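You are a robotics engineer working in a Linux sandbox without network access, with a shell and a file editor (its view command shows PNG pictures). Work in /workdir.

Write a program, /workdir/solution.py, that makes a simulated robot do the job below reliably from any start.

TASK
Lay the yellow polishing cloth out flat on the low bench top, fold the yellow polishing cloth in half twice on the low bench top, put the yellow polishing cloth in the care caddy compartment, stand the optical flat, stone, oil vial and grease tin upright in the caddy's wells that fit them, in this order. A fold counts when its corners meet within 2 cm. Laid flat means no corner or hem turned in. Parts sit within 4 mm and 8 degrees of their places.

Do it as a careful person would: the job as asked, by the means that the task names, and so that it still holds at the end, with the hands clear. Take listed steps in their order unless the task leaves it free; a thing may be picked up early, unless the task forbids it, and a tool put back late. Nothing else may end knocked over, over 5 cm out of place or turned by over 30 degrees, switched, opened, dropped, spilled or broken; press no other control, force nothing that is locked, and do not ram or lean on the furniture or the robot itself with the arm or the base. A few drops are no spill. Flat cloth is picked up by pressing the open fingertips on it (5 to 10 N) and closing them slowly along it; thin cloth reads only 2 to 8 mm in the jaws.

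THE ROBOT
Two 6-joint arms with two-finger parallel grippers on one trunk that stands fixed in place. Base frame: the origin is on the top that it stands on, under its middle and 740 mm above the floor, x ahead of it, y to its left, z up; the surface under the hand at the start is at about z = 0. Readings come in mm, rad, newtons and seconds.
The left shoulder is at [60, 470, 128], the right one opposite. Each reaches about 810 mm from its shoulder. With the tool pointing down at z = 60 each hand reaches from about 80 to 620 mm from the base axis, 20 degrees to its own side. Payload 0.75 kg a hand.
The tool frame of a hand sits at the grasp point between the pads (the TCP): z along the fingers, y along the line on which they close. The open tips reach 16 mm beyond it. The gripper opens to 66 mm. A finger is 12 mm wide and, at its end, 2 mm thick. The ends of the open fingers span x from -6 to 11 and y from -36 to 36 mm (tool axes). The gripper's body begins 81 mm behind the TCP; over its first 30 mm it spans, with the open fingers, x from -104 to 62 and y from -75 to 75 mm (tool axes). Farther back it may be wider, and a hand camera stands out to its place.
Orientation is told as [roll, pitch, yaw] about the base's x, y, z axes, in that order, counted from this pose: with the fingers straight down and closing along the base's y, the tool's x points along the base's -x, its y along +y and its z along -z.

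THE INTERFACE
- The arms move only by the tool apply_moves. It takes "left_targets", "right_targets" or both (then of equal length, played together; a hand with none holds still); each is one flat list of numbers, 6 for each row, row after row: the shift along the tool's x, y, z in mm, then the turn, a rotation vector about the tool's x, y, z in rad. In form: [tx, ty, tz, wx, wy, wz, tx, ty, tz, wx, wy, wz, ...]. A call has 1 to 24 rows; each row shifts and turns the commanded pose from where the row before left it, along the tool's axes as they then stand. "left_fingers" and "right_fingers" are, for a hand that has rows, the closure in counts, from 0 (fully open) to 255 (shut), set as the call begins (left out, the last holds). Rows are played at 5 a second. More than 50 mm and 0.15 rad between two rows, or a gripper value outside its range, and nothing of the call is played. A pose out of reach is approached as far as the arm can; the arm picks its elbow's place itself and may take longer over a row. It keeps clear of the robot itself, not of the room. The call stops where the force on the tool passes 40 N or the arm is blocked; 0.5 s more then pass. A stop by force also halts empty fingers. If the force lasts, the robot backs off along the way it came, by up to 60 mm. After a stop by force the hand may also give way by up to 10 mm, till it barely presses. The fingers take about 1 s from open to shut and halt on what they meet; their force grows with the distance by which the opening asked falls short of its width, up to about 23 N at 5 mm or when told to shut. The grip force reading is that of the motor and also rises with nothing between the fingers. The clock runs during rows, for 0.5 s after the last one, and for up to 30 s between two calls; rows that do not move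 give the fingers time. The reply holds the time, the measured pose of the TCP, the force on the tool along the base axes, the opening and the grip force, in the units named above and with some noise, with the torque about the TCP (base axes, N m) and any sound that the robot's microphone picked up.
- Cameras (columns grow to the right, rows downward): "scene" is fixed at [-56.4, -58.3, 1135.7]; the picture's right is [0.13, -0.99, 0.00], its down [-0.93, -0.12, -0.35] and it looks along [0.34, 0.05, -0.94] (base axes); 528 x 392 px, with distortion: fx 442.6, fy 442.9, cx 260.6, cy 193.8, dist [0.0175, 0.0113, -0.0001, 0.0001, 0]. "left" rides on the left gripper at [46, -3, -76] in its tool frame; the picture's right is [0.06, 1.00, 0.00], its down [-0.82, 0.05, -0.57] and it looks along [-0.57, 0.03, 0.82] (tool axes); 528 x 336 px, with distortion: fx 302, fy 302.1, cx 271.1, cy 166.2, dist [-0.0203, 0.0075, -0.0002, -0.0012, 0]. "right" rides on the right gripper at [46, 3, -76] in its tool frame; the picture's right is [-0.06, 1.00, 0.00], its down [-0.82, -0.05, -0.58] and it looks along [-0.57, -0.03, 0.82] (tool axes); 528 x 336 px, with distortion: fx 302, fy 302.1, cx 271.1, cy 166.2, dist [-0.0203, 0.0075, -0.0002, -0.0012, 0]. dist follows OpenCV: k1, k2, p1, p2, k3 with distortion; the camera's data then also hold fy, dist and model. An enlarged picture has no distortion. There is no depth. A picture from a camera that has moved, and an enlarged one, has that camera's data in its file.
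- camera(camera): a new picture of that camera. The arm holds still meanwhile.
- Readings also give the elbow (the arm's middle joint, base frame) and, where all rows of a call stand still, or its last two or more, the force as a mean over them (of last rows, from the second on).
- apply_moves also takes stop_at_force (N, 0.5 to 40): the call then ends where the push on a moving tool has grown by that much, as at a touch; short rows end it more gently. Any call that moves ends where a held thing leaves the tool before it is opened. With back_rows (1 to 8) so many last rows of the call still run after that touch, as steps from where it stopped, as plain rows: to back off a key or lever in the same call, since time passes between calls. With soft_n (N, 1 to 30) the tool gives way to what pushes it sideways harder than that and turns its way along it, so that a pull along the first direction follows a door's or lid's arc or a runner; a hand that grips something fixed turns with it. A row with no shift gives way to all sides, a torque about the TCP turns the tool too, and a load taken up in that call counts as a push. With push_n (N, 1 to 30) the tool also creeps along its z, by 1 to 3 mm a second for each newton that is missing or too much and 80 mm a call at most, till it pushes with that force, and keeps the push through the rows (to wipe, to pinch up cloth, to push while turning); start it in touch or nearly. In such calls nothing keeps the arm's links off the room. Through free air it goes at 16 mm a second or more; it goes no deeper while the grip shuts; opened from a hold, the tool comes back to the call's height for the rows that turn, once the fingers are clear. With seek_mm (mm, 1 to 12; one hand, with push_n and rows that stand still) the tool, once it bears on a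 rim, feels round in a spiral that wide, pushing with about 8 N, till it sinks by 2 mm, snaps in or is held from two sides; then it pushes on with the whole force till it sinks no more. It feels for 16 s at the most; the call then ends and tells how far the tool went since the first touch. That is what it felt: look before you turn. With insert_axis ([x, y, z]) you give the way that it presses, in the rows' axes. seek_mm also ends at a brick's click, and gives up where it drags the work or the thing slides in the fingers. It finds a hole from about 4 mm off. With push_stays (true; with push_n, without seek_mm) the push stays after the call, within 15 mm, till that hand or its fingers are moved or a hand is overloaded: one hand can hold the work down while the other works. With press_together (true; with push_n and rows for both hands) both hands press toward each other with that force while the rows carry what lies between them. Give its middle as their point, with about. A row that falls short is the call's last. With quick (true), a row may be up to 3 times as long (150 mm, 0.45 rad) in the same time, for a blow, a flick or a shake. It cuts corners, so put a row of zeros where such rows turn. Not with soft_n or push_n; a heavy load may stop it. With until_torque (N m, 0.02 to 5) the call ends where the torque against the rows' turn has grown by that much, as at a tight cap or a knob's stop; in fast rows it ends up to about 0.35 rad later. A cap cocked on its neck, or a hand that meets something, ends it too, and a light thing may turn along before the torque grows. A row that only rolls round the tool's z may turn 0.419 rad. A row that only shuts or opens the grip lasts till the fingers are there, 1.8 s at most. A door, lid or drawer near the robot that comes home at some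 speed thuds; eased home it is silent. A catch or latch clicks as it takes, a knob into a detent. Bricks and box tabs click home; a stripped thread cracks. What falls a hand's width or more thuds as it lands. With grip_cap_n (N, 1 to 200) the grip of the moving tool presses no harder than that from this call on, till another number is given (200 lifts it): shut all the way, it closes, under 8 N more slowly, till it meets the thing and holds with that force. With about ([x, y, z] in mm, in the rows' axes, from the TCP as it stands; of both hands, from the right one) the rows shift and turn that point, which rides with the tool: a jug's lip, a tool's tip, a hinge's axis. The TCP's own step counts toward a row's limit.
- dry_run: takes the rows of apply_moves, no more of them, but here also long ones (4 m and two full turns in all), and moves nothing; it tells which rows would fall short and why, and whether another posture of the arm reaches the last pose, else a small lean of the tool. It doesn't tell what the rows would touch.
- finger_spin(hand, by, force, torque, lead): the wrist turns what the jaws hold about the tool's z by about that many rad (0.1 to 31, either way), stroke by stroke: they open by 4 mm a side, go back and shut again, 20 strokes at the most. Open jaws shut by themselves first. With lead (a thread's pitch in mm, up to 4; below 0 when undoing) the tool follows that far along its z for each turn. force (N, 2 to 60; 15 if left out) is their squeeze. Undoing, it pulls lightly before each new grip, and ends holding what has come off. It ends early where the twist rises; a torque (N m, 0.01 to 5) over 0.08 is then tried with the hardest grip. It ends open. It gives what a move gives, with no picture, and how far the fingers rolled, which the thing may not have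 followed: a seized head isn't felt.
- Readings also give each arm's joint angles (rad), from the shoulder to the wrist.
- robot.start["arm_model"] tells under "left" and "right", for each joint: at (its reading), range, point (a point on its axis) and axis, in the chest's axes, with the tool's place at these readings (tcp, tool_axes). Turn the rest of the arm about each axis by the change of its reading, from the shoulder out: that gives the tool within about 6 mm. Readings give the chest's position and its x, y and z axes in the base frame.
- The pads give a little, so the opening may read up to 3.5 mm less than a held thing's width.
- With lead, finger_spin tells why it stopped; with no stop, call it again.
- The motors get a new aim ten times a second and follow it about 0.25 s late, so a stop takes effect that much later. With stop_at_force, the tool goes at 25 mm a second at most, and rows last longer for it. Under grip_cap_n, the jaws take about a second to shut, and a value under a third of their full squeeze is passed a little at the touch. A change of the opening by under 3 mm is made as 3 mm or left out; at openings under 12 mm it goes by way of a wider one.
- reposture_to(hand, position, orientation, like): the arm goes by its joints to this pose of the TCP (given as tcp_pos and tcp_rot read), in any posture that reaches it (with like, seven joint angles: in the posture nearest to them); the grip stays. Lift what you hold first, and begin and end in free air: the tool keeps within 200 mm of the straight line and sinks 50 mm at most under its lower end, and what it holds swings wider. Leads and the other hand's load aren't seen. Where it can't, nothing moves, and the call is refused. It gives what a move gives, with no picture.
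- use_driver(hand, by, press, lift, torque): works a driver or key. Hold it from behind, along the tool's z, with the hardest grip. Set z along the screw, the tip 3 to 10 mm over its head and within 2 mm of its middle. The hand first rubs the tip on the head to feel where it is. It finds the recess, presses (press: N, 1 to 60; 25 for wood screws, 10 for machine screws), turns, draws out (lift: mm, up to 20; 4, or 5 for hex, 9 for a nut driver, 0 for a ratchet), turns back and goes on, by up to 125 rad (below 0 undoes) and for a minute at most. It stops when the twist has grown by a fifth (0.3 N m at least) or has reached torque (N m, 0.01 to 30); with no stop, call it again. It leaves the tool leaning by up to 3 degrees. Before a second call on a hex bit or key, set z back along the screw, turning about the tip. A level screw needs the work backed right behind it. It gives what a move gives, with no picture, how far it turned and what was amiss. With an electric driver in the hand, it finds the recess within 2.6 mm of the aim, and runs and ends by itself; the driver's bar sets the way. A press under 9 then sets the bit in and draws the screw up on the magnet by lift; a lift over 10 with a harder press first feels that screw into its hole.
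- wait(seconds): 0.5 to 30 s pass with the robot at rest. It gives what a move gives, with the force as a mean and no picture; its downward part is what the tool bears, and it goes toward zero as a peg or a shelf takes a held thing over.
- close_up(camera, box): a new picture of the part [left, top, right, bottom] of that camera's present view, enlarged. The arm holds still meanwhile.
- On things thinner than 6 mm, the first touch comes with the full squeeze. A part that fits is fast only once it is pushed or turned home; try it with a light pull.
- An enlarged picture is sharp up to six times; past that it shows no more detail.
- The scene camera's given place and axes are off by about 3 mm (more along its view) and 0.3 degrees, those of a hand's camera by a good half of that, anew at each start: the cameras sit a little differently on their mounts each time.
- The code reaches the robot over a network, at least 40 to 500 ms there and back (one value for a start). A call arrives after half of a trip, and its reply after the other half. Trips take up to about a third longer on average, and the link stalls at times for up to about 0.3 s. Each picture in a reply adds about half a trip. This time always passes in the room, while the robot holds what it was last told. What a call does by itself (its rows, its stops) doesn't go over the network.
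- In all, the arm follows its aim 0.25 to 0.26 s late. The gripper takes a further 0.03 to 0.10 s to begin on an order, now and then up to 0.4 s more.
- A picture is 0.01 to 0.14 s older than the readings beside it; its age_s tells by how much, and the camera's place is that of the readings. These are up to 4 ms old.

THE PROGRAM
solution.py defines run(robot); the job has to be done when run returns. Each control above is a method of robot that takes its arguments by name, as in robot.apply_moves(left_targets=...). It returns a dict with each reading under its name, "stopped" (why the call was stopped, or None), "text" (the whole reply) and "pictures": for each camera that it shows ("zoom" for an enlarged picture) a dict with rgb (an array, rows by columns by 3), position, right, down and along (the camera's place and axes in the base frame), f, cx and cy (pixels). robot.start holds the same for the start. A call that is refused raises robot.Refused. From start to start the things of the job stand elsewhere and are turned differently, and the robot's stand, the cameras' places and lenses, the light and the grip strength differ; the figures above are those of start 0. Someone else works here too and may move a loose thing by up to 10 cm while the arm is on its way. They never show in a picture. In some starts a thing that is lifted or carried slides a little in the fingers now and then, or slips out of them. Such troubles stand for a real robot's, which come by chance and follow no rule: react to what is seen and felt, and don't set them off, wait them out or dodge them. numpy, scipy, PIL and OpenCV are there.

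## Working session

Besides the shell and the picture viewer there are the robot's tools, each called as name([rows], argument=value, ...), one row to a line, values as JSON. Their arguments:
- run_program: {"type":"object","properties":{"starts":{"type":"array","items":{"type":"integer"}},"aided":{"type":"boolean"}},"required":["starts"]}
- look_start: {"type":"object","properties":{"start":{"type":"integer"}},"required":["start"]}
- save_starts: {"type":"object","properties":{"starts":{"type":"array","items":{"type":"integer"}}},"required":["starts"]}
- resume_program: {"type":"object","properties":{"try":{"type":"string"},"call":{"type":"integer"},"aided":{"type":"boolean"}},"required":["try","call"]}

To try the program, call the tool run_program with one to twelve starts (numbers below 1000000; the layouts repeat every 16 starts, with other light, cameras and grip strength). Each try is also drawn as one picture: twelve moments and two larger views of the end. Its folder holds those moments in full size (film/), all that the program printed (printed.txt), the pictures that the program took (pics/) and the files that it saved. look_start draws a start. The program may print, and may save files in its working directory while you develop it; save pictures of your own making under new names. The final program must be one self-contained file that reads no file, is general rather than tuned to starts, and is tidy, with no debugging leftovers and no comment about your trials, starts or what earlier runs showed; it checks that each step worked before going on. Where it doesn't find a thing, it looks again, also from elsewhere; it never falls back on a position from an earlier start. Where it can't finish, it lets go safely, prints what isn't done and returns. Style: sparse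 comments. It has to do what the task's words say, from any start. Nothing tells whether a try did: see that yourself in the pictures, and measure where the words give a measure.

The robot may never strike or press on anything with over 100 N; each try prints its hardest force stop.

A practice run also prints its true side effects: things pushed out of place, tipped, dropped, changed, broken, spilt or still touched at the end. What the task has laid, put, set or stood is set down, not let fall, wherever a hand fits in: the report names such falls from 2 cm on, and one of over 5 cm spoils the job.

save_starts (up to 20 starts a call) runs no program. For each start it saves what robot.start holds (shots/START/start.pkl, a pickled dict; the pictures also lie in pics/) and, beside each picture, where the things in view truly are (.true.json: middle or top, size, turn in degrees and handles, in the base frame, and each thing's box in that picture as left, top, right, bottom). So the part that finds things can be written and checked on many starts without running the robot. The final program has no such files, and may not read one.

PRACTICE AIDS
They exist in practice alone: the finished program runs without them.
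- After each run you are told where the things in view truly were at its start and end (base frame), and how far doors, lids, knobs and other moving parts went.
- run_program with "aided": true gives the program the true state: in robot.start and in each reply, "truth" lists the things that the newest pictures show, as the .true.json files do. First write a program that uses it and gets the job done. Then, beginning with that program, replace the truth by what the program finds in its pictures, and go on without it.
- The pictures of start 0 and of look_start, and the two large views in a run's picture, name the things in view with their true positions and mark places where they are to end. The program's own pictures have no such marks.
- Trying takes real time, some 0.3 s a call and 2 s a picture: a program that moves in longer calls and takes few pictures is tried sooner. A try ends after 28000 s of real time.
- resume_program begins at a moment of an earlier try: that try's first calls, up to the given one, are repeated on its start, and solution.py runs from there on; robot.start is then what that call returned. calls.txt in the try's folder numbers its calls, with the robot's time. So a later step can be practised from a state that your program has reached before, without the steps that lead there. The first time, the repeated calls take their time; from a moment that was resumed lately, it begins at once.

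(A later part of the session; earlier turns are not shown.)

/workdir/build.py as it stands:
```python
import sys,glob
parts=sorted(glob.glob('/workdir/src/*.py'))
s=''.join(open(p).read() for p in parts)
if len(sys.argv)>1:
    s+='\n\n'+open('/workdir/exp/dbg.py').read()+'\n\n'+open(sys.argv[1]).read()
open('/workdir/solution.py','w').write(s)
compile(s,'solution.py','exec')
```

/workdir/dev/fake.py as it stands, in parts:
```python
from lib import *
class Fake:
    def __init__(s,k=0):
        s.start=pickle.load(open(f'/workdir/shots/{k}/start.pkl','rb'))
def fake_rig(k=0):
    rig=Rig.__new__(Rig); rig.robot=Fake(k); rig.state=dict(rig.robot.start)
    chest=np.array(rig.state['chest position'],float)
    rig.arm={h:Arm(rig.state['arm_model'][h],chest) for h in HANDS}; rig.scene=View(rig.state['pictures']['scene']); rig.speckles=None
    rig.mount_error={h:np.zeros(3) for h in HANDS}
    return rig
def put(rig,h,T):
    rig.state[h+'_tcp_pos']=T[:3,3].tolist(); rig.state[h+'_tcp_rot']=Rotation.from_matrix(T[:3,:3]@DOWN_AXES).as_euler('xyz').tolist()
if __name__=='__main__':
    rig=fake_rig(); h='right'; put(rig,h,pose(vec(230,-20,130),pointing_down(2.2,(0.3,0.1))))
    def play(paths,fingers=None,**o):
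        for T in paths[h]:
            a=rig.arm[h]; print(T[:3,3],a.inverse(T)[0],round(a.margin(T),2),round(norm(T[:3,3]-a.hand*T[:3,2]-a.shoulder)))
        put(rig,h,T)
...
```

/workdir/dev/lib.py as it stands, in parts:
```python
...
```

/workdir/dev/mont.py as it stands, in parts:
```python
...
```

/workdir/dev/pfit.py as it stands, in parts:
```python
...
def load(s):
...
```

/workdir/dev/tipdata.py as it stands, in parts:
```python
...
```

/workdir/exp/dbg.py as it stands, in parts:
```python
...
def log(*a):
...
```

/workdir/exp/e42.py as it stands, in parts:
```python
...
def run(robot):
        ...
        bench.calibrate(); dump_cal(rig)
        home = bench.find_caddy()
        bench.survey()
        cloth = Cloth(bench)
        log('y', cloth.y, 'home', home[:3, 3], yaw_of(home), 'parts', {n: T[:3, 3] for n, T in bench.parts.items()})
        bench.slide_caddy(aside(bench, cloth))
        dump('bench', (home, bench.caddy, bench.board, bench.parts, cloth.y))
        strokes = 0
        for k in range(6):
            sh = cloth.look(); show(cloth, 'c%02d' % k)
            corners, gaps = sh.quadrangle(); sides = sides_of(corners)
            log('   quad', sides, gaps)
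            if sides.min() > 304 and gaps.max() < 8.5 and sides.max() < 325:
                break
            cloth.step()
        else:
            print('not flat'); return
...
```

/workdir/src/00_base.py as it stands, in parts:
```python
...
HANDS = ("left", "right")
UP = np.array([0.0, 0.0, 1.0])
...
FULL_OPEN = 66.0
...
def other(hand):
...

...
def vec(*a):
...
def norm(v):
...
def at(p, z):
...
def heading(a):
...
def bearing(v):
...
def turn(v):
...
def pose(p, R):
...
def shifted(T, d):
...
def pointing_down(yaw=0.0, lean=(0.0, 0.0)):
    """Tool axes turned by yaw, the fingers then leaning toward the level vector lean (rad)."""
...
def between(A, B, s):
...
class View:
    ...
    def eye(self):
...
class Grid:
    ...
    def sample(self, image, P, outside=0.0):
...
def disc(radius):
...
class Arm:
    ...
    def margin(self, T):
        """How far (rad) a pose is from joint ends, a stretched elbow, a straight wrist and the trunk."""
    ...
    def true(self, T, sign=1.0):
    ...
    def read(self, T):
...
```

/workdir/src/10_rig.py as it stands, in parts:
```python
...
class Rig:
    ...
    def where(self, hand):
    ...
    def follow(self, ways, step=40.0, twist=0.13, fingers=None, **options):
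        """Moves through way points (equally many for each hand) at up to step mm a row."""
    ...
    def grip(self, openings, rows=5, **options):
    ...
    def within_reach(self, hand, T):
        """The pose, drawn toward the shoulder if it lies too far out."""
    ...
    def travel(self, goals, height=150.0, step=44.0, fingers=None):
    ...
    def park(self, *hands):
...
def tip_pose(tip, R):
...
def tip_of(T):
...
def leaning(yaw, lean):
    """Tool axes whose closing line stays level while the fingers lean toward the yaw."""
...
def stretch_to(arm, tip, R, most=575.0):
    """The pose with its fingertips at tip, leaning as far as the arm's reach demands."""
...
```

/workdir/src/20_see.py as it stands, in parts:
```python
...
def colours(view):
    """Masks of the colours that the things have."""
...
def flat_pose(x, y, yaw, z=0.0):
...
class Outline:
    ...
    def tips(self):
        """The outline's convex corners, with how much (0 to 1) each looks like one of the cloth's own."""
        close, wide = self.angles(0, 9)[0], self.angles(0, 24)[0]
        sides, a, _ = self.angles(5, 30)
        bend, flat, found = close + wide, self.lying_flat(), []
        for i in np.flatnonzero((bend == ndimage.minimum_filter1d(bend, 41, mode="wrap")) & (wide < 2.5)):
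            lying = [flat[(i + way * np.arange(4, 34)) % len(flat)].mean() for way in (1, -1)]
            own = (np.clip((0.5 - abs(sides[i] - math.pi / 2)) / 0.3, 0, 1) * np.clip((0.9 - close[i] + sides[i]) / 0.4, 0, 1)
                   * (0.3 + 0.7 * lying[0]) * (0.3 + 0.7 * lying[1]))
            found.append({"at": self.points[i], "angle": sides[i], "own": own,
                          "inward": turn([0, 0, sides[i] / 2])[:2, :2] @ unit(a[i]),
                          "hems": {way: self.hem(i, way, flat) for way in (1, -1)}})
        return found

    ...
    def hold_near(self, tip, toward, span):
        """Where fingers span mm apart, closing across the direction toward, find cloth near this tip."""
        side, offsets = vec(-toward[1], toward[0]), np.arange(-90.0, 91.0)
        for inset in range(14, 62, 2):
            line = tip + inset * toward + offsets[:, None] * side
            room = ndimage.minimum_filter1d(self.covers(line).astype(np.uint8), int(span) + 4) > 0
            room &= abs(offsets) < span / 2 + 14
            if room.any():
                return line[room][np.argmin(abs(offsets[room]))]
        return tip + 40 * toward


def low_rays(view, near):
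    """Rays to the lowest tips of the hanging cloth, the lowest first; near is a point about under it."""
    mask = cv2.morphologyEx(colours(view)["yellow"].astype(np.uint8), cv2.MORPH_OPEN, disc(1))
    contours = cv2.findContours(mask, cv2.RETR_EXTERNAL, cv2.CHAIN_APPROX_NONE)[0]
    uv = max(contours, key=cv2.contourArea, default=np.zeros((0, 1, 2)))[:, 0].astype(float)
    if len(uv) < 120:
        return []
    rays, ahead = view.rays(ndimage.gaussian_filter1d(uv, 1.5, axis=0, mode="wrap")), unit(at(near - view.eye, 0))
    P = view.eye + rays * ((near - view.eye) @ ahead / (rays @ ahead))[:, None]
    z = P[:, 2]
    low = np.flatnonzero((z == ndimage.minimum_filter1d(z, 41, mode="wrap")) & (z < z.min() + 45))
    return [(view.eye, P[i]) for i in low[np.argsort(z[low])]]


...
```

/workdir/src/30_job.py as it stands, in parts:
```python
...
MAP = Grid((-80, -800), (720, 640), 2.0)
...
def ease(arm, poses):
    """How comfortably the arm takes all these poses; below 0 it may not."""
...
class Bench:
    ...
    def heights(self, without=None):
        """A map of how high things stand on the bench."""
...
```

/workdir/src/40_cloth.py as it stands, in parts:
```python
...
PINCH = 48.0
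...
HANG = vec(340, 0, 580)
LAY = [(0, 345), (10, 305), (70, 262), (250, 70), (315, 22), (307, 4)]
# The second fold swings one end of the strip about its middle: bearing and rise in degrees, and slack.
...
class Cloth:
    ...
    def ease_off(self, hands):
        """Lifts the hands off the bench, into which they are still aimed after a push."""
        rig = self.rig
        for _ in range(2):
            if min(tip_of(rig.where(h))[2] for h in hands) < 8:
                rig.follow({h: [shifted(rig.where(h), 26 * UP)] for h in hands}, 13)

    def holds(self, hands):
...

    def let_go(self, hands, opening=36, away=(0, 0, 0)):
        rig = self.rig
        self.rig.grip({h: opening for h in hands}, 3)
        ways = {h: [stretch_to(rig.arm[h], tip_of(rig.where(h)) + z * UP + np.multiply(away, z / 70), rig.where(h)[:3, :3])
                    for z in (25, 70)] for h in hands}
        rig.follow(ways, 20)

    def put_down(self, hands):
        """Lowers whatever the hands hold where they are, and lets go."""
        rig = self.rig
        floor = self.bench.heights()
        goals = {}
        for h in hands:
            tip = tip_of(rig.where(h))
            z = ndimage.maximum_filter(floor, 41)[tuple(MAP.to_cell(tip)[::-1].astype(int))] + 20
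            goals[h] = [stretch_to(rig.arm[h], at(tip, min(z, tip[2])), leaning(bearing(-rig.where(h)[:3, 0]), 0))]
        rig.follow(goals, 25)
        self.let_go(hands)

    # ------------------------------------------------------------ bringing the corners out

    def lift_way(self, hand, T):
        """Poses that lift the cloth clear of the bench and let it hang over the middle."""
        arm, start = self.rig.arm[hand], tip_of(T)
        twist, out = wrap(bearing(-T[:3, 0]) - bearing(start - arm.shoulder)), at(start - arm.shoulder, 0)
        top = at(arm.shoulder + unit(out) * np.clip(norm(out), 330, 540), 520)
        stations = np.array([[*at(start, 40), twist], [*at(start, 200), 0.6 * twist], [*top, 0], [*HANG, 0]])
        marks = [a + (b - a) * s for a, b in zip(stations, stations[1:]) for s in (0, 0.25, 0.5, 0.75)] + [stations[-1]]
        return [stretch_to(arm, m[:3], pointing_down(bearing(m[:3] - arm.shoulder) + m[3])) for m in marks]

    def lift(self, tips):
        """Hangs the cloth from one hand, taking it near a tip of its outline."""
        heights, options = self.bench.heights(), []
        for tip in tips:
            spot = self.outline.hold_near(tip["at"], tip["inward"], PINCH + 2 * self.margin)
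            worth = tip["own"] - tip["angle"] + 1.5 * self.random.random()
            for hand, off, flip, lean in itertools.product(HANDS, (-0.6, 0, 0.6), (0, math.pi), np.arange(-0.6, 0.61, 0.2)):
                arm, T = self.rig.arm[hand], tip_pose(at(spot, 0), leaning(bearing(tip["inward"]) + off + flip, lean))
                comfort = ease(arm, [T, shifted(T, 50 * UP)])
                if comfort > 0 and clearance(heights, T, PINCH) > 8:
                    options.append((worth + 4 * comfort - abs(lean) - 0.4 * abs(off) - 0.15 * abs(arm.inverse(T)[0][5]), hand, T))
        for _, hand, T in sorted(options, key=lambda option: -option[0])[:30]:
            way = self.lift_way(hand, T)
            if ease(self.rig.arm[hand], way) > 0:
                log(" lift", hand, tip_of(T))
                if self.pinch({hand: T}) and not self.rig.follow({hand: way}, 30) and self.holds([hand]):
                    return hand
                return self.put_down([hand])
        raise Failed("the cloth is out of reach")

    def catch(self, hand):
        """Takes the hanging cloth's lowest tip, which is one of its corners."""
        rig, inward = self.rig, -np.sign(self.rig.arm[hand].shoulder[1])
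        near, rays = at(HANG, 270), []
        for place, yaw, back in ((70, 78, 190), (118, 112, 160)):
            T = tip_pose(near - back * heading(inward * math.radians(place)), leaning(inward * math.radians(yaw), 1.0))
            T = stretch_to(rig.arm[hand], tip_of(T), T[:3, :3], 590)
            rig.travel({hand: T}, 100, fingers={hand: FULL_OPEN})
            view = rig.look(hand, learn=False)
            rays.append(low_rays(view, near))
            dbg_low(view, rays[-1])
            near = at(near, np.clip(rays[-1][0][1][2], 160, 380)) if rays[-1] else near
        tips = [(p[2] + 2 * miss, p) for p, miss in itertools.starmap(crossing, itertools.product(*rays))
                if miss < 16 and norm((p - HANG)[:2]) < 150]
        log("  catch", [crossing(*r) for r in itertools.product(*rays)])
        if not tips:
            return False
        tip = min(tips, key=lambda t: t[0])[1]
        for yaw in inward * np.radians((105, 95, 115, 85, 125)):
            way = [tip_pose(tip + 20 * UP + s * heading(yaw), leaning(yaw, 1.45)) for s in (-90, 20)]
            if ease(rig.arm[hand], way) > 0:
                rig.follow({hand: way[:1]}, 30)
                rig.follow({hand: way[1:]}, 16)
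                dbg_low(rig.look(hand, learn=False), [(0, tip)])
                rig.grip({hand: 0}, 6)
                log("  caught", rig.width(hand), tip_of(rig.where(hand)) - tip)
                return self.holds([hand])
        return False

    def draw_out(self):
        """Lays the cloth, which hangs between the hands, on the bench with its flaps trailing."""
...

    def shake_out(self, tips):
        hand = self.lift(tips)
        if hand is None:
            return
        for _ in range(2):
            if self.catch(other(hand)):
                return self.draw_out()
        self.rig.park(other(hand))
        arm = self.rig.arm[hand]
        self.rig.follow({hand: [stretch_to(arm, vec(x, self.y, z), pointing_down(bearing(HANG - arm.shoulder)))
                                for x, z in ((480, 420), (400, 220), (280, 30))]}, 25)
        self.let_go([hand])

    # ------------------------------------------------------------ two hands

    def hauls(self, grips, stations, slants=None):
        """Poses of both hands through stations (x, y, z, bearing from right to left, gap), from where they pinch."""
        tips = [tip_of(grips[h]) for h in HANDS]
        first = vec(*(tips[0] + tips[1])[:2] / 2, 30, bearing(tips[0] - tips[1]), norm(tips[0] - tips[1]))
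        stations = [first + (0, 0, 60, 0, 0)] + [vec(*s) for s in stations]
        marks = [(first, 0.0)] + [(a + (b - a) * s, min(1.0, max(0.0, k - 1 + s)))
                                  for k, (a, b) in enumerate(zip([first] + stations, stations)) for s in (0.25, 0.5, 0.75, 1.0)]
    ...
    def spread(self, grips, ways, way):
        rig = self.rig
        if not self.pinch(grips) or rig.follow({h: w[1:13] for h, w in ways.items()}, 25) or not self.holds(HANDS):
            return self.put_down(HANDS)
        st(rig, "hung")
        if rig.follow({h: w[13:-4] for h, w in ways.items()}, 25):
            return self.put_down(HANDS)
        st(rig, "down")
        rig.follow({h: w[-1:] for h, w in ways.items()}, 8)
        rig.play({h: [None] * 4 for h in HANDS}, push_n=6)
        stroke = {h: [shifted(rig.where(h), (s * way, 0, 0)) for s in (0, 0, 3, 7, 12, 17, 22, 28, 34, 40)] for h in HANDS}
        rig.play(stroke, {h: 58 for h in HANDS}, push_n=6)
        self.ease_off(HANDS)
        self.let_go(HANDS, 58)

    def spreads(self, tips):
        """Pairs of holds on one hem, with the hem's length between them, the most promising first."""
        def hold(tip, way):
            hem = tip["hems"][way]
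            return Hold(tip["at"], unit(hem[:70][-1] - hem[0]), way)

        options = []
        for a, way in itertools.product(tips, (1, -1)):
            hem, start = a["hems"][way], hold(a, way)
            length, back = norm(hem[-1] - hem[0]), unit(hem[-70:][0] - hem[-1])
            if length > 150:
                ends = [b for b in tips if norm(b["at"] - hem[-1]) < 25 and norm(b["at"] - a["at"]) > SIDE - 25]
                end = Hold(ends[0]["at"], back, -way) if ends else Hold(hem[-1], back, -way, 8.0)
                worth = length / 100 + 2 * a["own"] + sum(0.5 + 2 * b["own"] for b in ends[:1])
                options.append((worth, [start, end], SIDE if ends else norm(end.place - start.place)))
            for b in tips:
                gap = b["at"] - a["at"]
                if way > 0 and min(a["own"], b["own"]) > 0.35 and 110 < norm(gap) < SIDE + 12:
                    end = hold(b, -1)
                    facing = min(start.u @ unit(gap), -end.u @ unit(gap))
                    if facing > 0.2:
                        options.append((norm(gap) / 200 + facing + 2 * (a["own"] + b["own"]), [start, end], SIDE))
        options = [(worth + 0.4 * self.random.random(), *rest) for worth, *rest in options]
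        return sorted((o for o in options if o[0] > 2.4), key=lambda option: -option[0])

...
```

```bash
cd /workdir && python3 - <<'E'
import re
p='src/40_cloth.py'; s=open(p).read()
def rep(a,b):
    global s
    assert s.count(a)==1,(s.count(a),a)
    s=s.replace(a,b)
rep("LAY = [(0, 345), (10, 305), (70, 262), (250, 70), (315, 22), (307, 4)]","LAY = [(0, 345), (0, 290), (35, 255), (220, 70), (315, 22), (307, 4)]")
rep("""                rig.follow({h: [shifted(rig.where(h), 26 * UP)] for h in hands}, 13)
""","""                rig.follow({h: [self.nudged(h, 26 * UP)] for h in hands}, 13)

    def nudged(self, hand, by):
        T = self.rig.where(hand)
        return stretch_to(self.rig.arm[hand], tip_of(T) + by, T[:3, :3], 588)
""")
a=s.index("    def let_go("); b=s.index("    # ------------------------------------------------------------ bringing")
s=s[:a]+'''    def let_go(self, hands, opening=36, away=(0, 0, 0)):
        self.rig.grip({h: opening for h in hands}, 3)
        self.rig.follow({h: [self.nudged(h, z * UP + np.multiply(away, z / 70)) for z in (25, 70)] for h in hands}, 20)

    def put_down(self, hands):
        """Lowers whatever the hands still hold onto the free bench, and lets go."""
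        rig = self.rig
        holding = [h for h in hands if self.holds([h])]
        for h in hands:
            if h not in holding:
                rig.grip({h: 36}, 2)
                rig.follow({h: [self.nudged(h, vec(0, 40 * np.sign(rig.arm[h].shoulder[1]), 60))]}, 25)
                rig.park(h)
        if len(holding) == 1 and tip_of(rig.where(holding[0]))[2] > 100:
            self.trail(holding[0])
        elif holding:
            floor = ndimage.maximum_filter(self.bench.heights(), 41)
            tips = {h: tip_of(rig.where(h)) for h in holding}
            rig.follow({h: [self.nudged(h, UP * min(0, MAP.sample(floor, [p])[0] + 25 - p[2]))] for h, p in tips.items()}, 25)
            self.let_go(holding)

    def hanging(self, hand, tip):
        arm = self.rig.arm[hand]
        return stretch_to(arm, tip, pointing_down(bearing(tip - arm.shoulder)))

    def trail(self, hand):
        """Lays the cloth that hangs from one hand on the middle of the bench."""
        rig = self.rig
        z = max(tip_of(rig.where(hand))[2], 300)
        rig.follow({hand: [self.nudged(hand, 40 * UP)]}, 25)
        rig.travel({hand: self.hanging(hand, vec(450, self.y, min(z, 420)))}, min(z, 420), 30)
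        rig.follow({hand: [self.hanging(hand, vec(x, self.y, z)) for x, z in ((390, 200), (280, 30))]}, 25)
        self.let_go([hand])

'''+s[b:]
rep("spot = self.outline.hold_near(tip[\"at\"], tip[\"inward\"], PINCH + 2 * self.margin)","spot = self.outline.hold_near(tip[\"at\"], tip[\"inward\"], PINCH + 32 + self.margin)")
rep("""        tips = [(p[2] + 2 * miss, p) for p, miss in itertools.starmap(crossing, itertools.product(*rays))
                if miss < 16 and norm((p - HANG)[:2]) < 150]""","""        tips = [(p[2] + 2 * miss, p - UP * miss / 2) for p, miss in itertools.starmap(crossing, itertools.product(*rays))
                if miss < 50 and norm((p - HANG)[:2]) < 150]""")
rep("""            way = [tip_pose(tip + 20 * UP + s * heading(yaw), leaning(yaw, 1.45)) for s in (-90, 20)]
            if ease(rig.arm[hand], way) > 0:
                rig.follow({hand: way[:1]}, 30)
                rig.follow({hand: way[1:]}, 16)
""","""            way = [tip_pose(tip + 17 * UP + s * heading(yaw), leaning(yaw, 1.45)) for s in (-100, -60, -30, 20)]
            if ease(rig.arm[hand], way) > 0:
                for T, step in zip(way, (30, 20, 16, 16)):
                    rig.follow({hand: [T]}, step)
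""")
a=s.index("    def shake_out("); b=s.index("    # ------------------------------------------------------------ two hands")
s=s[:a]+'''    def hand_over(self, giver):
        rig, taker, ways = self.rig, other(giver), {}
        for hand in HANDS:
            arm = rig.arm[hand]
            goal = self.hanging(hand, HANG + (0, 95 * np.sign(arm.shoulder[1]), -30))
            ways[hand] = [rig.within_reach(hand, between(rig.where(hand), goal, s)) for s in np.linspace(0.2, 1, 5)]
        rig.follow(ways, 25)
        rig.grip({giver: FULL_OPEN}, 4)
        rig.follow({giver: [ways[giver][-1] @ pose(-90 * UP, np.eye(3))], taker: [ways[taker][-1]]}, 25)
        return taker

    def shake_out(self, tips):
        """Hangs the cloth up, and gets hold of two places on it that lie far apart."""
        rig, hand = self.rig, self.lift(tips)
        for twist in (0.0, 0.6, -0.6, 0.0, 0.5) if hand else ():
            T = self.hanging(hand, HANG)
            rig.follow({hand: [stretch_to(rig.arm[hand], HANG, turn(twist * UP) @ T[:3, :3])]}, 20, 0.08)
            rig.grip({hand: 0}, 4)
            if not self.holds([hand]):
                break
            if self.catch(other(hand)):
                if norm(tip_of(rig.where("left")) - tip_of(rig.where("right"))) > 300:
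                    return self.draw_out()
                log("  hand over")
                hand = self.hand_over(hand)
        if hand:
            self.put_down(HANDS)

'''+s[b:]
rep("for s in (0, 0, 3, 7, 12, 17, 22, 28, 34, 40)]","for s in (0, 0, 3, 7, 12, 18, 25, 32, 39, 46)]")
rep("min(a[\"own\"], b[\"own\"]) > 0.35 and 110 < norm(gap)","min(a[\"own\"], b[\"own\"]) > 0.5 and 140 < norm(gap)")
rep("            if length > 150:\n","            if length > 190:\n")
rep("if o[0] > 2.4)","if o[0] > 3.2)")
open(p,'w').write(s)
p='src/20_see.py'; s=open(p).read()
a=s.index("            own = (np.clip"); b=s.index("            found.append({\"at\"")
s=s[:a]+'''            doubt = 2.5 * abs(sides[i] - math.pi / 2) + 3.3 * max(close[i], 1.5) - 0.9 * min(lying) - 2.1 * max(lying)
            own = 1 / (1 + math.exp(doubt - 5.5))
'''+s[b:]
rep("for inset in range(14, 62, 2):","for inset in range(20, 80, 2):")
rep("room &= abs(offsets) < span / 2 + 14","room &= abs(offsets) < span / 2")
rep("    mask = cv2.morphologyEx(colours(view)[\"yellow\"].astype(np.uint8), cv2.MORPH_OPEN, disc(1))\n","    mask = cv2.morphologyEx(colours(view)[\"yellow\"].astype(np.uint8), cv2.MORPH_OPEN, np.ones((2, 2), np.uint8))\n")
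open(p,'w').write(s)
E
cat > dev/cplan3.py <<'E'
from fake import *
rig=fake_rig(); b=Bench(rig); b.caddy=flat_pose(400,-500,0); c=Cloth(b)
for h in HANDS:
    arm=rig.arm[h]; T=c.hanging(h,HANG)
    print(h,T[:3,2],[round(arm.margin(stretch_to(arm,HANG,turn(t*UP)@T[:3,:3])),2) for t in (0,.3,.6,-.3,-.6)])
    t=other(h); inward=-np.sign(rig.arm[t].shoulder[1])
    for z in (280,330):
      for tw in (0,.6,-.6):
        put(rig,h,stretch_to(arm,HANG,turn(tw*UP)@T[:3,:3])); put(rig,t,tip_pose(at(HANG,z),leaning(inward*1.83,1.45)))
        def play(paths,fingers=None,**o):
            if all(p[0] is not None for p in paths.values()):
                print('  ',z,tw,{k:round(min(rig.arm[k].margin(T) for T in p),2) for k,p in paths.items()},round(min(map(hands_apart,*paths.values()))))
                for k,p in paths.items(): put(rig,k,p[-1])
        rig.play=play; c.hand_over(h)
E
cd dev && python3 cplan3.py && python3 tipdata.py && python3 - <<'E'
import pickle,numpy as np
R=pickle.load(open('/workdir/dev/tips.pkl','rb')); A=np.array([r[1:] for r in R]); true=A[:,0]<14
for lo,hi in ((0,.2),(.2,.35),(.35,.5),(.5,.7),(.7,.85),(.85,1.1)):
    m=(A[:,2]>=lo)&(A[:,2]<hi); print(lo,hi,m.sum(),true[m].sum())
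E
```

```text
left [ 0.51 -0.86 -0.05] [0.33, 0.19, 0.17, 0.32, 0.3]
   280 0 {'left': 0.29, 'right': 0.29} 177
   280 0 {'left': 0.31, 'right': 0.29} 195
   280 0.6 {'left': 0.23, 'right': 0.29} 167
   280 0.6 {'left': 0.31, 'right': 0.29} 195
   280 -0.6 {'left': 0.29, 'right': 0.29} 178
   280 -0.6 {'left': 0.31, 'right': 0.29} 195
   330 0 {'left': 0.29, 'right': 0.29} 176
   330 0 {'left': 0.31, 'right': 0.29} 195
   330 0.6 {'left': 0.26, 'right': 0.29} 158
   330 0.6 {'left': 0.31, 'right': 0.29} 195
   330 -0.6 {'left': 0.29, 'right': 0.29} 178
   330 -0.6 {'left': 0.31, 'right': 0.29} 195
right [ 0.51  0.86 -0.05] [0.34, 0.32, 0.3, 0.19, 0.17]
   280 0 {'left': 0.29, 'right': 0.29} 177
   280 0 {'right': 0.31, 'left': 0.29} 195
   280 0.6 {'left': 0.29, 'right': 0.29} 178
   280 0.6 {'right': 0.31, 'left': 0.29} 195
   280 -0.6 {'left': 0.29, 'right': 0.23} 167
   280 -0.6 {'right': 0.31, 'left': 0.29} 195
   330 0 {'left': 0.29, 'right': 0.29} 176
   330 0 {'right': 0.31, 'left': 0.29} 195
   330 0.6 {'left': 0.29, 'right': 0.29} 178
   330 0.6 {'right': 0.31, 'left': 0.29} 195
   330 -0.6 {'left': 0.29, 'right': 0.26} 158
   330 -0.6 {'right': 0.31, 'left': 0.29} 195
0 0.2 325 43
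0.2 0.35 99 33
0.35 0.5 62 24
0.5 0.7 105 68
0.7 0.85 62 46
0.85 1.1 125 124
```

```bash
cd /workdir && sed -i 's/for k in range(6):/for k in range(8):/' exp/e42.py && python3 build.py exp/e42.py
```

```text
(no output)
```

run_program(starts=[0,1,2,3,4,5,6,7,8,9,10,11], aided=true)

```text
start 0: the program ran to its end; ended at 574 s after 285 calls; force stops 0; side effects: none; picture: runs/060_start0/film.png
truly, at the start (base frame, mm): yellow polishing cloth middle [420.0, 336.0, 20.0], its own corners [[476.0, 338.0, 1.0], [420.0, 444.0, 16.0], [404.0, 343.0, 84.0], [357.0, 239.0, 1.0]], 24% lying open; low bench top top [230.0, -200.0, 0.0], turned 90.0 degrees; care caddy compartment top [417.0, -125.0, 5.0], turned 161.0 degrees; wooden care caddy middle [405.0, -158.0, 11.0], turned 161.0 degrees; round optical flat middle [302.0, 496.0, 34.0], turned -50.0 degrees; red deburring stone middle [232.0, 338.0, 35.0], turned 44.0 degrees; small oil vial middle [245.0, 252.0, 54.0], turned 174.0 degrees; small grease tin middle [267.0, 402.0, 36.0], turned 88.0 degrees; grey care kit board middle [266.0, 375.0, 9.0], turned 88.0 degrees
truly, at the end (base frame, mm): yellow polishing cloth middle [321.0, -24.0, 2.0], its own corners [[425.0, 135.0, 1.0], [413.0, -157.0, 1.0], [171.0, -187.0, 5.0], [201.0, 105.0, 7.0]], 88% lying open; low bench top top [230.0, -200.0, 0.0], turned 90.0 degrees; care caddy compartment top [416.0, -415.0, 5.0], turned 160.0 degrees; wooden care caddy middle [404.0, -448.0, 11.0], turned 160.0 degrees; round optical flat middle [302.0, 496.0, 34.0], turned -50.0 degrees; small grease tin middle [267.0, 402.0, 36.0], turned 88.0 degrees; grey care kit board middle [266.0, 375.0, 9.0], turned 88.0 degrees
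not flat

start 1: the program ran to its end; ended at 766 s after 338 calls; force stops 1, the hardest at 40 N; side effects: none; picture: runs/060_start1/film.png
truly, at the start (base frame, mm): yellow polishing cloth middle [495.0, 391.0, 22.0], its own corners [[538.0, 412.0, 1.0], [456.0, 480.0, 1.0], [553.0, 392.0, 1.0], [508.0, 238.0, 1.0]], 21% lying open; low bench top top [230.0, -200.0, 0.0], turned 90.0 degrees; care caddy compartment top [440.0, -223.0, 5.0], turned 6.0 degrees; wooden care caddy middle [436.0, -189.0, 11.0], turned 6.0 degrees; round optical flat middle [223.0, 482.0, 34.0], turned -4.0 degrees; red deburring stone middle [230.0, 322.0, 35.0], turned -124.0 degrees; small oil vial middle [331.0, 261.0, 14.0], turned -89.0 degrees; small grease tin middle [342.0, 400.0, 18.0], turned -89.0 degrees; grey care kit board middle [256.0, 375.0, 9.0], turned 89.0 degrees
truly, at the end (base frame, mm): yellow polishing cloth middle [327.0, -52.0, 10.0], its own corners [[240.0, -239.0, 6.0], [426.0, -46.0, 4.0], [234.0, 144.0, 4.0], [393.0, -62.0, 3.0]], 38% lying open; low bench top top [230.0, -200.0, 0.0], turned 90.0 degrees; care caddy compartment top [412.0, -477.0, 5.0], turned 7.0 degrees; wooden care caddy middle [408.0, -443.0, 11.0], turned 7.0 degrees; round optical flat middle [223.0, 482.0, 34.0], turned -4.0 degrees; red deburring stone middle [230.0, 322.0, 35.0], turned -124.0 degrees; small oil vial middle [331.0, 261.0, 14.0], turned -89.0 degrees; small grease tin middle [342.0, 400.0, 18.0], turned -89.0 degrees; grey care kit board middle [256.0, 375.0, 9.0], turned 89.0 degrees
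not flat

start 2: the program ran to its end; ended at 457 s after 252 calls; force stops 0; side effects: none; picture: runs/060_start2/film.png
truly, at the start (base frame, mm): yellow polishing cloth middle [489.0, 368.0, 22.0], its own corners [[537.0, 363.0, 1.0], [501.0, 458.0, 1.0], [549.0, 340.0, 11.0], [413.0, 237.0, 1.0]], 22% lying open; low bench top top [230.0, -200.0, 0.0], turned 90.0 degrees; care caddy compartment top [429.0, -220.0, 5.0], turned 142.0 degrees; wooden care caddy middle [408.0, -248.0, 11.0], turned 142.0 degrees; round optical flat middle [235.0, 467.0, 34.0], turned -59.0 degrees; red deburring stone middle [230.0, 386.0, 35.0], turned 106.0 degrees; small oil vial middle [335.0, 214.0, 14.0], turned -165.0 degrees; small grease tin middle [298.0, 402.0, 36.0], turned 79.0 degrees; grey care kit board middle [265.0, 370.0, 9.0], turned 100.0 degrees
truly, at the end (base frame, mm): yellow polishing cloth middle [421.0, -492.0, 11.0], its own corners [[407.0, -384.0, 12.0], [405.0, -376.0, 6.0], [384.0, -396.0, 14.0], [389.0, -419.0, 10.0]], 28% lying open; low bench top top [230.0, -200.0, 0.0], turned 90.0 degrees; care caddy compartment top [427.0, -488.0, 5.0], turned 143.0 degrees; wooden care caddy middle [406.0, -516.0, 11.0], turned 143.0 degrees; round optical flat middle [235.0, 467.0, 34.0], turned -59.0 degrees; red deburring stone middle [230.0, 386.0, 35.0], turned 106.0 degrees; small oil vial middle [335.0, 214.0, 14.0], turned -165.0 degrees; small grease tin middle [298.0, 402.0, 36.0], turned 79.0 degrees; grey care kit board middle [265.0, 370.0, 9.0], turned 100.0 degrees
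done 4 456.8

start 3: the program ran to its end; ended at 600 s after 323 calls; force stops 0; side effects: none; picture: runs/060_start3/film.png
truly, at the start (base frame, mm): yellow polishing cloth middle [539.0, 371.0, 20.0], its own corners [[598.0, 403.0, 3.0], [514.0, 431.0, 1.0], [492.0, 428.0, 34.0], [562.0, 249.0, 1.0]], 24% lying open; low bench top top [280.0, -200.0, 0.0], turned 90.0 degrees; care caddy compartment top [460.0, -242.0, 5.0], turned 10.0 degrees; wooden care caddy middle [454.0, -208.0, 11.0], turned 10.0 degrees; round optical flat middle [344.0, 466.0, 34.0], turned 7.0 degrees; red deburring stone middle [331.0, 397.0, 35.0], turned 177.0 degrees; small oil vial middle [162.0, 305.0, 14.0], turned 67.0 degrees; small grease tin middle [323.0, 237.0, 18.0], turned -112.0 degrees; grey care kit board middle [288.0, 359.0, 9.0], turned 68.0 degrees
truly, at the end (base frame, mm): yellow polishing cloth middle [330.0, -41.0, 2.0], its own corners [[175.0, 111.0, 1.0], [227.0, -194.0, 3.0], [480.0, -201.0, 1.0], [479.0, 105.0, 18.0]], 91% lying open; low bench top top [280.0, -200.0, 0.0], turned 90.0 degrees; care caddy compartment top [420.0, -497.0, 5.0], turned 11.0 degrees; wooden care caddy middle [414.0, -463.0, 11.0], turned 11.0 degrees; round optical flat middle [344.0, 466.0, 34.0], turned 7.0 degrees; red deburring stone middle [331.0, 397.0, 35.0], turned 177.0 degrees; small oil vial middle [162.0, 305.0, 14.0], turned 67.0 degrees; small grease tin middle [323.0, 237.0, 18.0], turned -112.0 degrees; grey care kit board middle [288.0, 359.0, 9.0], turned 68.0 degrees
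not flat

start 4: the program ran to its end; ended at 569 s after 273 calls; force stops 0; side effects: none; picture: runs/060_start4/film.png
truly, at the start (base frame, mm): yellow polishing cloth middle [447.0, 386.0, 19.0], its own corners [[493.0, 380.0, 1.0], [451.0, 470.0, 1.0], [510.0, 340.0, 1.0], [386.0, 249.0, 1.0]], 22% lying open; low bench top top [180.0, -150.0, 0.0], turned 90.0 degrees; care caddy compartment top [344.0, -243.0, 5.0], turned -13.0 degrees; wooden care caddy middle [352.0, -209.0, 11.0], turned -13.0 degrees; round optical flat middle [231.0, 529.0, 22.0], turned -2.0 degrees; red deburring stone middle [124.0, 329.0, 17.0], turned 177.0 degrees; small oil vial middle [206.0, 187.0, 14.0], turned 173.0 degrees; small grease tin middle [226.0, 366.0, 36.0], turned 158.0 degrees; grey care kit board middle [194.0, 357.0, 9.0], turned 81.0 degrees
truly, at the end (base frame, mm): yellow polishing cloth middle [378.0, -62.0, 2.0], its own corners [[239.0, -232.0, 1.0], [540.0, -201.0, 3.0], [519.0, 109.0, 1.0], [246.0, 37.0, 2.0]], 97% lying open; low bench top top [180.0, -150.0, 0.0], turned 90.0 degrees; wooden care caddy middle [383.0, -517.0, 11.0], turned -12.0 degrees; round optical flat middle [231.0, 529.0, 22.0], turned -2.0 degrees; red deburring stone middle [124.0, 329.0, 17.0], turned 177.0 degrees; small oil vial middle [206.0, 187.0, 14.0], turned 173.0 degrees; small grease tin middle [226.0, 366.0, 36.0], turned 158.0 degrees; grey care kit board middle [194.0, 357.0, 9.0], turned 81.0 degrees
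not flat

start 5: the program ran to its end; ended at 633 s after 308 calls; force stops 0; side effects: none; picture: runs/060_start5/film.png
truly, at the start (base frame, mm): yellow polishing cloth middle [487.0, 410.0, 19.0], its own corners [[534.0, 423.0, 1.0], [481.0, 524.0, 1.0], [548.0, 390.0, 8.0], [447.0, 286.0, 1.0]], 21% lying open; low bench top top [230.0, -200.0, 0.0], turned 90.0 degrees; care caddy compartment top [359.0, -232.0, 5.0], turned -152.0 degrees; wooden care caddy middle [375.0, -263.0, 11.0], turned -152.0 degrees; round optical flat middle [297.0, 409.0, 25.0], turned 175.0 degrees; red deburring stone middle [246.0, 251.0, 9.0], turned 9.0 degrees; small oil vial middle [178.0, 307.0, 54.0], turned 43.0 degrees; small grease tin middle [205.0, 390.0, 36.0], turned 99.0 degrees; grey care kit board middle [218.0, 356.0, 9.0], turned 70.0 degrees
truly, at the end (base frame, mm): yellow polishing cloth middle [329.0, -44.0, 2.0], its own corners [[163.0, -192.0, 1.0], [188.0, 88.0, 1.0], [497.0, 101.0, 1.0], [468.0, -210.0, 2.0]], 95% lying open; low bench top top [230.0, -200.0, 0.0], turned 90.0 degrees; care caddy compartment top [354.0, -434.0, 5.0], turned -150.0 degrees; wooden care caddy middle [371.0, -464.0, 11.0], turned -150.0 degrees; round optical flat middle [297.0, 409.0, 25.0], turned 175.0 degrees; red deburring stone middle [246.0, 251.0, 9.0], turned 9.0 degrees; small oil vial middle [178.0, 307.0, 54.0], turned 43.0 degrees; small grease tin middle [205.0, 390.0, 36.0], turned 99.0 degrees; grey care kit board middle [218.0, 356.0, 9.0], turned 70.0 degrees
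not flat

start 6: the program ran to its end; ended at 439 s after 218 calls; force stops 0; side effects: ck cloth is still touched; picture: runs/060_start6/film.png
truly, at the start (base frame, mm): yellow polishing cloth middle [459.0, 325.0, 19.0], its own corners [[507.0, 325.0, 1.0], [454.0, 419.0, 1.0], [518.0, 327.0, 14.0], [424.0, 189.0, 1.0]], 21% lying open; low bench top top [230.0, -200.0, 0.0], turned 90.0 degrees; care caddy compartment top [388.0, -300.0, 5.0], turned -84.0 degrees; wooden care caddy middle [423.0, -296.0, 11.0], turned -84.0 degrees; round optical flat middle [293.0, 235.0, 34.0], turned 90.0 degrees; red deburring stone middle [229.0, 221.0, 35.0], turned -28.0 degrees; small oil vial middle [217.0, 145.0, 14.0], turned -70.0 degrees; small grease tin middle [269.0, 310.0, 36.0], turned 144.0 degrees; grey care kit board middle [251.0, 276.0, 9.0], turned 110.0 degrees
truly, at the end (base frame, mm): yellow polishing cloth middle [353.0, -80.0, 3.0], its own corners [[476.0, 80.0, 1.0], [205.0, 60.0, 20.0], [205.0, -241.0, 1.0], [479.0, -230.0, 1.0]], 88% lying open; low bench top top [230.0, -200.0, 0.0], turned 90.0 degrees; care caddy compartment top [376.0, -521.0, 5.0], turned -83.0 degrees; wooden care caddy middle [410.0, -517.0, 11.0], turned -83.0 degrees; round optical flat middle [293.0, 235.0, 34.0], turned 90.0 degrees; red deburring stone middle [229.0, 221.0, 35.0], turned -28.0 degrees; small oil vial middle [217.0, 145.0, 14.0], turned -70.0 degrees; grey care kit board middle [251.0, 276.0, 9.0], turned 110.0 degrees
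FAILED the left hand cannot reach [504.  53.  15.]

start 7: the program ran to its end; ended at 568 s after 274 calls; force stops 0; side effects: none; picture: runs/060_start7/film.png
truly, at the start (base frame, mm): yellow polishing cloth middle [481.0, 404.0, 17.0], its own corners [[524.0, 398.0, 1.0], [473.0, 495.0, 1.0], [560.0, 425.0, 12.0], [405.0, 276.0, 1.0]], 22% lying open; low bench top top [230.0, -150.0, 0.0], turned 90.0 degrees; care caddy compartment top [348.0, -211.0, 5.0], turned -69.0 degrees; wooden care caddy middle [381.0, -198.0, 11.0], turned -69.0 degrees; round optical flat middle [273.0, 523.0, 34.0], turned 160.0 degrees; red deburring stone middle [248.0, 340.0, 29.0], turned 69.0 degrees; small oil vial middle [398.0, 316.0, 14.0], turned -96.0 degrees; small grease tin middle [389.0, 512.0, 18.0], turned 95.0 degrees; grey care kit board middle [304.0, 427.0, 9.0], turned 89.0 degrees
truly, at the end (base frame, mm): yellow polishing cloth middle [320.0, -46.0, 2.0], its own corners [[447.0, 112.0, 1.0], [439.0, -203.0, 1.0], [171.0, -200.0, 1.0], [166.0, 109.0, 1.0]], 96% lying open; low bench top top [230.0, -150.0, 0.0], turned 90.0 degrees; care caddy compartment top [347.0, -443.0, 5.0], turned -68.0 degrees; wooden care caddy middle [379.0, -430.0, 11.0], turned -68.0 degrees; round optical flat middle [273.0, 523.0, 34.0], turned 160.0 degrees; red deburring stone middle [248.0, 340.0, 29.0], turned 69.0 degrees; small oil vial middle [398.0, 316.0, 14.0], turned -96.0 degrees; small grease tin middle [389.0, 512.0, 18.0], turned 95.0 degrees; grey care kit board middle [304.0, 427.0, 9.0], turned 89.0 degrees
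not flat

start 8: the program ran to its end; ended at 546 s after 277 calls; force stops 0; side effects: none; picture: runs/060_start8/film.png
truly, at the start (base frame, mm): yellow polishing cloth middle [527.0, 373.0, 22.0], its own corners [[572.0, 365.0, 1.0], [553.0, 469.0, 1.0], [581.0, 357.0, 1.0], [474.0, 273.0, 1.0]], 21% lying open; low bench top top [230.0, -200.0, 0.0], turned 90.0 degrees; care caddy compartment top [439.0, -254.0, 5.0], turned 20.0 degrees; wooden care caddy middle [427.0, -221.0, 11.0], turned 20.0 degrees; round optical flat middle [241.0, 474.0, 34.0], turned 18.0 degrees; red deburring stone middle [242.0, 312.0, 35.0], turned 78.0 degrees; small oil vial middle [303.0, 415.0, 54.0], turned 60.0 degrees; small grease tin middle [247.0, 367.0, 36.0], turned 119.0 degrees; grey care kit board middle [249.0, 346.0, 9.0], turned 78.0 degrees
truly, at the end (base frame, mm): yellow polishing cloth middle [313.0, -21.0, 2.0], its own corners [[454.0, 150.0, 1.0], [158.0, 112.0, 4.0], [168.0, -192.0, 1.0], [473.0, -155.0, 19.0]], 96% lying open; low bench top top [230.0, -200.0, 0.0], turned 90.0 degrees; care caddy compartment top [422.0, -500.0, 5.0], turned 20.0 degrees; wooden care caddy middle [410.0, -467.0, 11.0], turned 20.0 degrees; round optical flat middle [241.0, 474.0, 34.0], turned 18.0 degrees; red deburring stone middle [242.0, 312.0, 35.0], turned 78.0 degrees; small oil vial middle [303.0, 415.0, 54.0], turned 60.0 degrees; small grease tin middle [247.0, 367.0, 36.0], turned 119.0 degrees; grey care kit board middle [249.0, 346.0, 9.0], turned 78.0 degrees
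not flat

start 9: the program ran to its end; ended at 561 s after 270 calls; force stops 0; side effects: none; picture: runs/060_start9/film.png
truly, at the start (base frame, mm): yellow polishing cloth middle [509.0, 318.0, 18.0], its own corners [[553.0, 319.0, 1.0], [501.0, 398.0, 1.0], [573.0, 329.0, 5.0], [446.0, 218.0, 1.0]], 22% lying open; low bench top top [230.0, -200.0, 0.0], turned 90.0 degrees; care caddy compartment top [442.0, -281.0, 5.0], turned -8.0 degrees; wooden care caddy middle [447.0, -246.0, 11.0], turned -8.0 degrees; round optical flat middle [258.0, 430.0, 34.0], turned 174.0 degrees; red deburring stone middle [308.0, 295.0, 9.0], turned 164.0 degrees; small oil vial middle [202.0, 218.0, 54.0], turned 142.0 degrees; small grease tin middle [173.0, 361.0, 18.0], turned -105.0 degrees; grey care kit board middle [241.0, 320.0, 9.0], turned 74.0 degrees
truly, at the end (base frame, mm): yellow polishing cloth middle [411.0, -523.0, 11.0], its own corners [[340.0, -445.0, 12.0], [335.0, -446.0, 6.0], [331.0, -453.0, 13.0], [317.0, -488.0, 7.0]], 26% lying open; low bench top top [230.0, -200.0, 0.0], turned 90.0 degrees; care caddy compartment top [408.0, -515.0, 5.0], turned -8.0 degrees; wooden care caddy middle [412.0, -480.0, 11.0], turned -8.0 degrees; round optical flat middle [258.0, 430.0, 34.0], turned 174.0 degrees; red deburring stone middle [308.0, 295.0, 9.0], turned 164.0 degrees; small oil vial middle [202.0, 218.0, 54.0], turned 142.0 degrees; small grease tin middle [173.0, 361.0, 18.0], turned -105.0 degrees
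done 4 559.7

start 10: the program ran to its end; ended at 587 s after 288 calls; force stops 0; side effects: none; picture: runs/060_start10/film.png
truly, at the start (base frame, mm): yellow polishing cloth middle [547.0, 367.0, 21.0], its own corners [[584.0, 370.0, 1.0], [526.0, 456.0, 1.0], [608.0, 385.0, 8.0], [496.0, 216.0, 1.0]], 21% lying open; low bench top top [230.0, -200.0, 0.0], turned 90.0 degrees; care caddy compartment top [353.0, -81.0, 5.0], turned -148.0 degrees; wooden care caddy middle [372.0, -111.0, 11.0], turned -148.0 degrees; round optical flat middle [296.0, 234.0, 34.0], turned 40.0 degrees; red deburring stone middle [199.0, 304.0, 9.0], turned -63.0 degrees; small oil vial middle [297.0, 400.0, 54.0], turned 77.0 degrees; small grease tin middle [234.0, 376.0, 36.0], turned 35.0 degrees; grey care kit board middle [272.0, 359.0, 9.0], turned 91.0 degrees
truly, at the end (base frame, mm): yellow polishing cloth middle [377.0, -33.0, 3.0], its own corners [[271.0, -178.0, 1.0], [258.0, 123.0, 1.0], [532.0, 92.0, 10.0], [518.0, -195.0, 1.0]], 87% lying open; low bench top top [230.0, -200.0, 0.0], turned 90.0 degrees; wooden care caddy middle [381.0, -482.0, 11.0], turned -147.0 degrees; round optical flat middle [296.0, 234.0, 34.0], turned 40.0 degrees; red deburring stone middle [199.0, 304.0, 9.0], turned -63.0 degrees; grey care kit board middle [272.0, 359.0, 9.0], turned 91.0 degrees
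not flat

start 11: the program ran to its end; ended at 858 s after 453 calls; force stops 0; side effects: none; picture: runs/060_start11/film.png
truly, at the start (base frame, mm): yellow polishing cloth middle [522.0, 449.0, 20.0], its own corners [[570.0, 465.0, 1.0], [501.0, 567.0, 1.0], [591.0, 447.0, 1.0], [498.0, 327.0, 1.0]], 21% lying open; low bench top top [230.0, -150.0, 0.0], turned 90.0 degrees; care caddy compartment top [347.0, -239.0, 5.0], turned -73.0 degrees; wooden care caddy middle [381.0, -229.0, 11.0], turned -73.0 degrees; round optical flat middle [204.0, 520.0, 22.0], turned -155.0 degrees; red deburring stone middle [325.0, 322.0, 9.0], turned 34.0 degrees; small oil vial middle [229.0, 326.0, 54.0], turned 146.0 degrees; small grease tin middle [256.0, 382.0, 36.0], turned 87.0 degrees; grey care kit board middle [255.0, 354.0, 9.0], turned 87.0 degrees
truly, at the end (base frame, mm): yellow polishing cloth middle [303.0, -62.0, 14.0], its own corners [[402.0, -84.0, 2.0], [250.0, 136.0, 1.0], [426.0, -52.0, 7.0], [242.0, -253.0, 1.0]], 40% lying open; care caddy compartment top [348.0, -445.0, 5.0], turned -73.0 degrees; wooden care caddy middle [381.0, -435.0, 11.0], turned -73.0 degrees; round optical flat middle [204.0, 520.0, 22.0], turned -155.0 degrees; red deburring stone middle [325.0, 322.0, 9.0], turned 34.0 degrees; small oil vial middle [229.0, 326.0, 54.0], turned 146.0 degrees; small grease tin middle [256.0, 382.0, 36.0], turned 87.0 degrees; grey care kit board middle [255.0, 354.0, 9.0], turned 87.0 degrees
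not flat
```

```bash
cd /workdir; for s in 0 1 2 3 4 5 6 7 8 9 10 11; do echo -n "$s: "; grep -v area runs/060_start$s/log.txt | awk '/^c0[0-9] \[/{printf "%s ", $(NF-2)} /^ pair.*True/{printf "S "} /^ lift/{printf "L"} /caught/{printf "c%s ", $2} /hand over/{printf "H "} /pinch.* 0\.0\)/{printf "p0 "} /STOP/{printf "STOP "}'; echo; done; python3 dev/mont.py 8 0.42 $(for s in 0 3 4 5 7 8 10; do ls runs/060_start$s/c0?.png; done)
```

```text
0: 0.24 Lc1.8 0.4 S 0.7 S p0 0.7 S STOP 0.33 Lc2.4 0.46 Lc1.6 0.48 S 0.87 S 
1: 0.21 Lc1.8 0.44 Lc1.8 H c1.8 0.49 S 0.73 S STOP 0.77 Lc1.8 0.44 Lc1.8 0.45 Lc1.8 0.35 Lc2.1 
2: 0.22 Lc7.8 H c1.9 0.49 S 0.9 S 0.95 S 0.98 
3: 0.24 Lc1.9 0.38 Lc2.4 H c1.4 0.48 S p0 STOP 0.48 S 0.42 Lc1.7 0.33 Lc0.0 c1.7 0.4 S 0.96 S 
4: 0.22 Lc7.4 0.33 S p0 0.32 S 0.81 S 0.9 S 0.83 S 0.93 S 0.97 S 
5: 0.21 Lc1.6 H c1.6 0.43 S 0.89 S 0.93 S 0.92 S 0.95 S 0.92 S 0.92 S 
6: 0.21 Lc2.0 H c1.7 H c1.7 0.43 S 0.95 S 0.95 S 
7: 0.22 Lc1.6 0.49 S 0.92 S 0.97 S 0.91 S 0.95 S 0.99 S 0.93 S 
8: 0.21 Lc1.8 0.52 S p0 0.51 S p0 0.49 Lc1.8 0.36 S 0.97 S 0.97 S 0.96 S 
9: 0.22 Lc1.8 H c0.0 c1.8 0.38 Lc1.8 0.57 S 0.92 S 1.0 
10: 0.21 Lc2.0 0.38 S 0.49 S 0.95 S 0.33 S 0.26 Lc2.5 0.41 S 0.86 S 
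11: 0.21 Lc2.0 H c1.9 0.34 Lc1.7 H c1.9 0.47 Lc1.9 0.43 Lc1.9 H c7.5 0.41 Lc0.5 c0.2 c0.9 0.42 Lc1.7 0.44 Lc0.9 H 0.21 Lc2.0 H c0.9 
```

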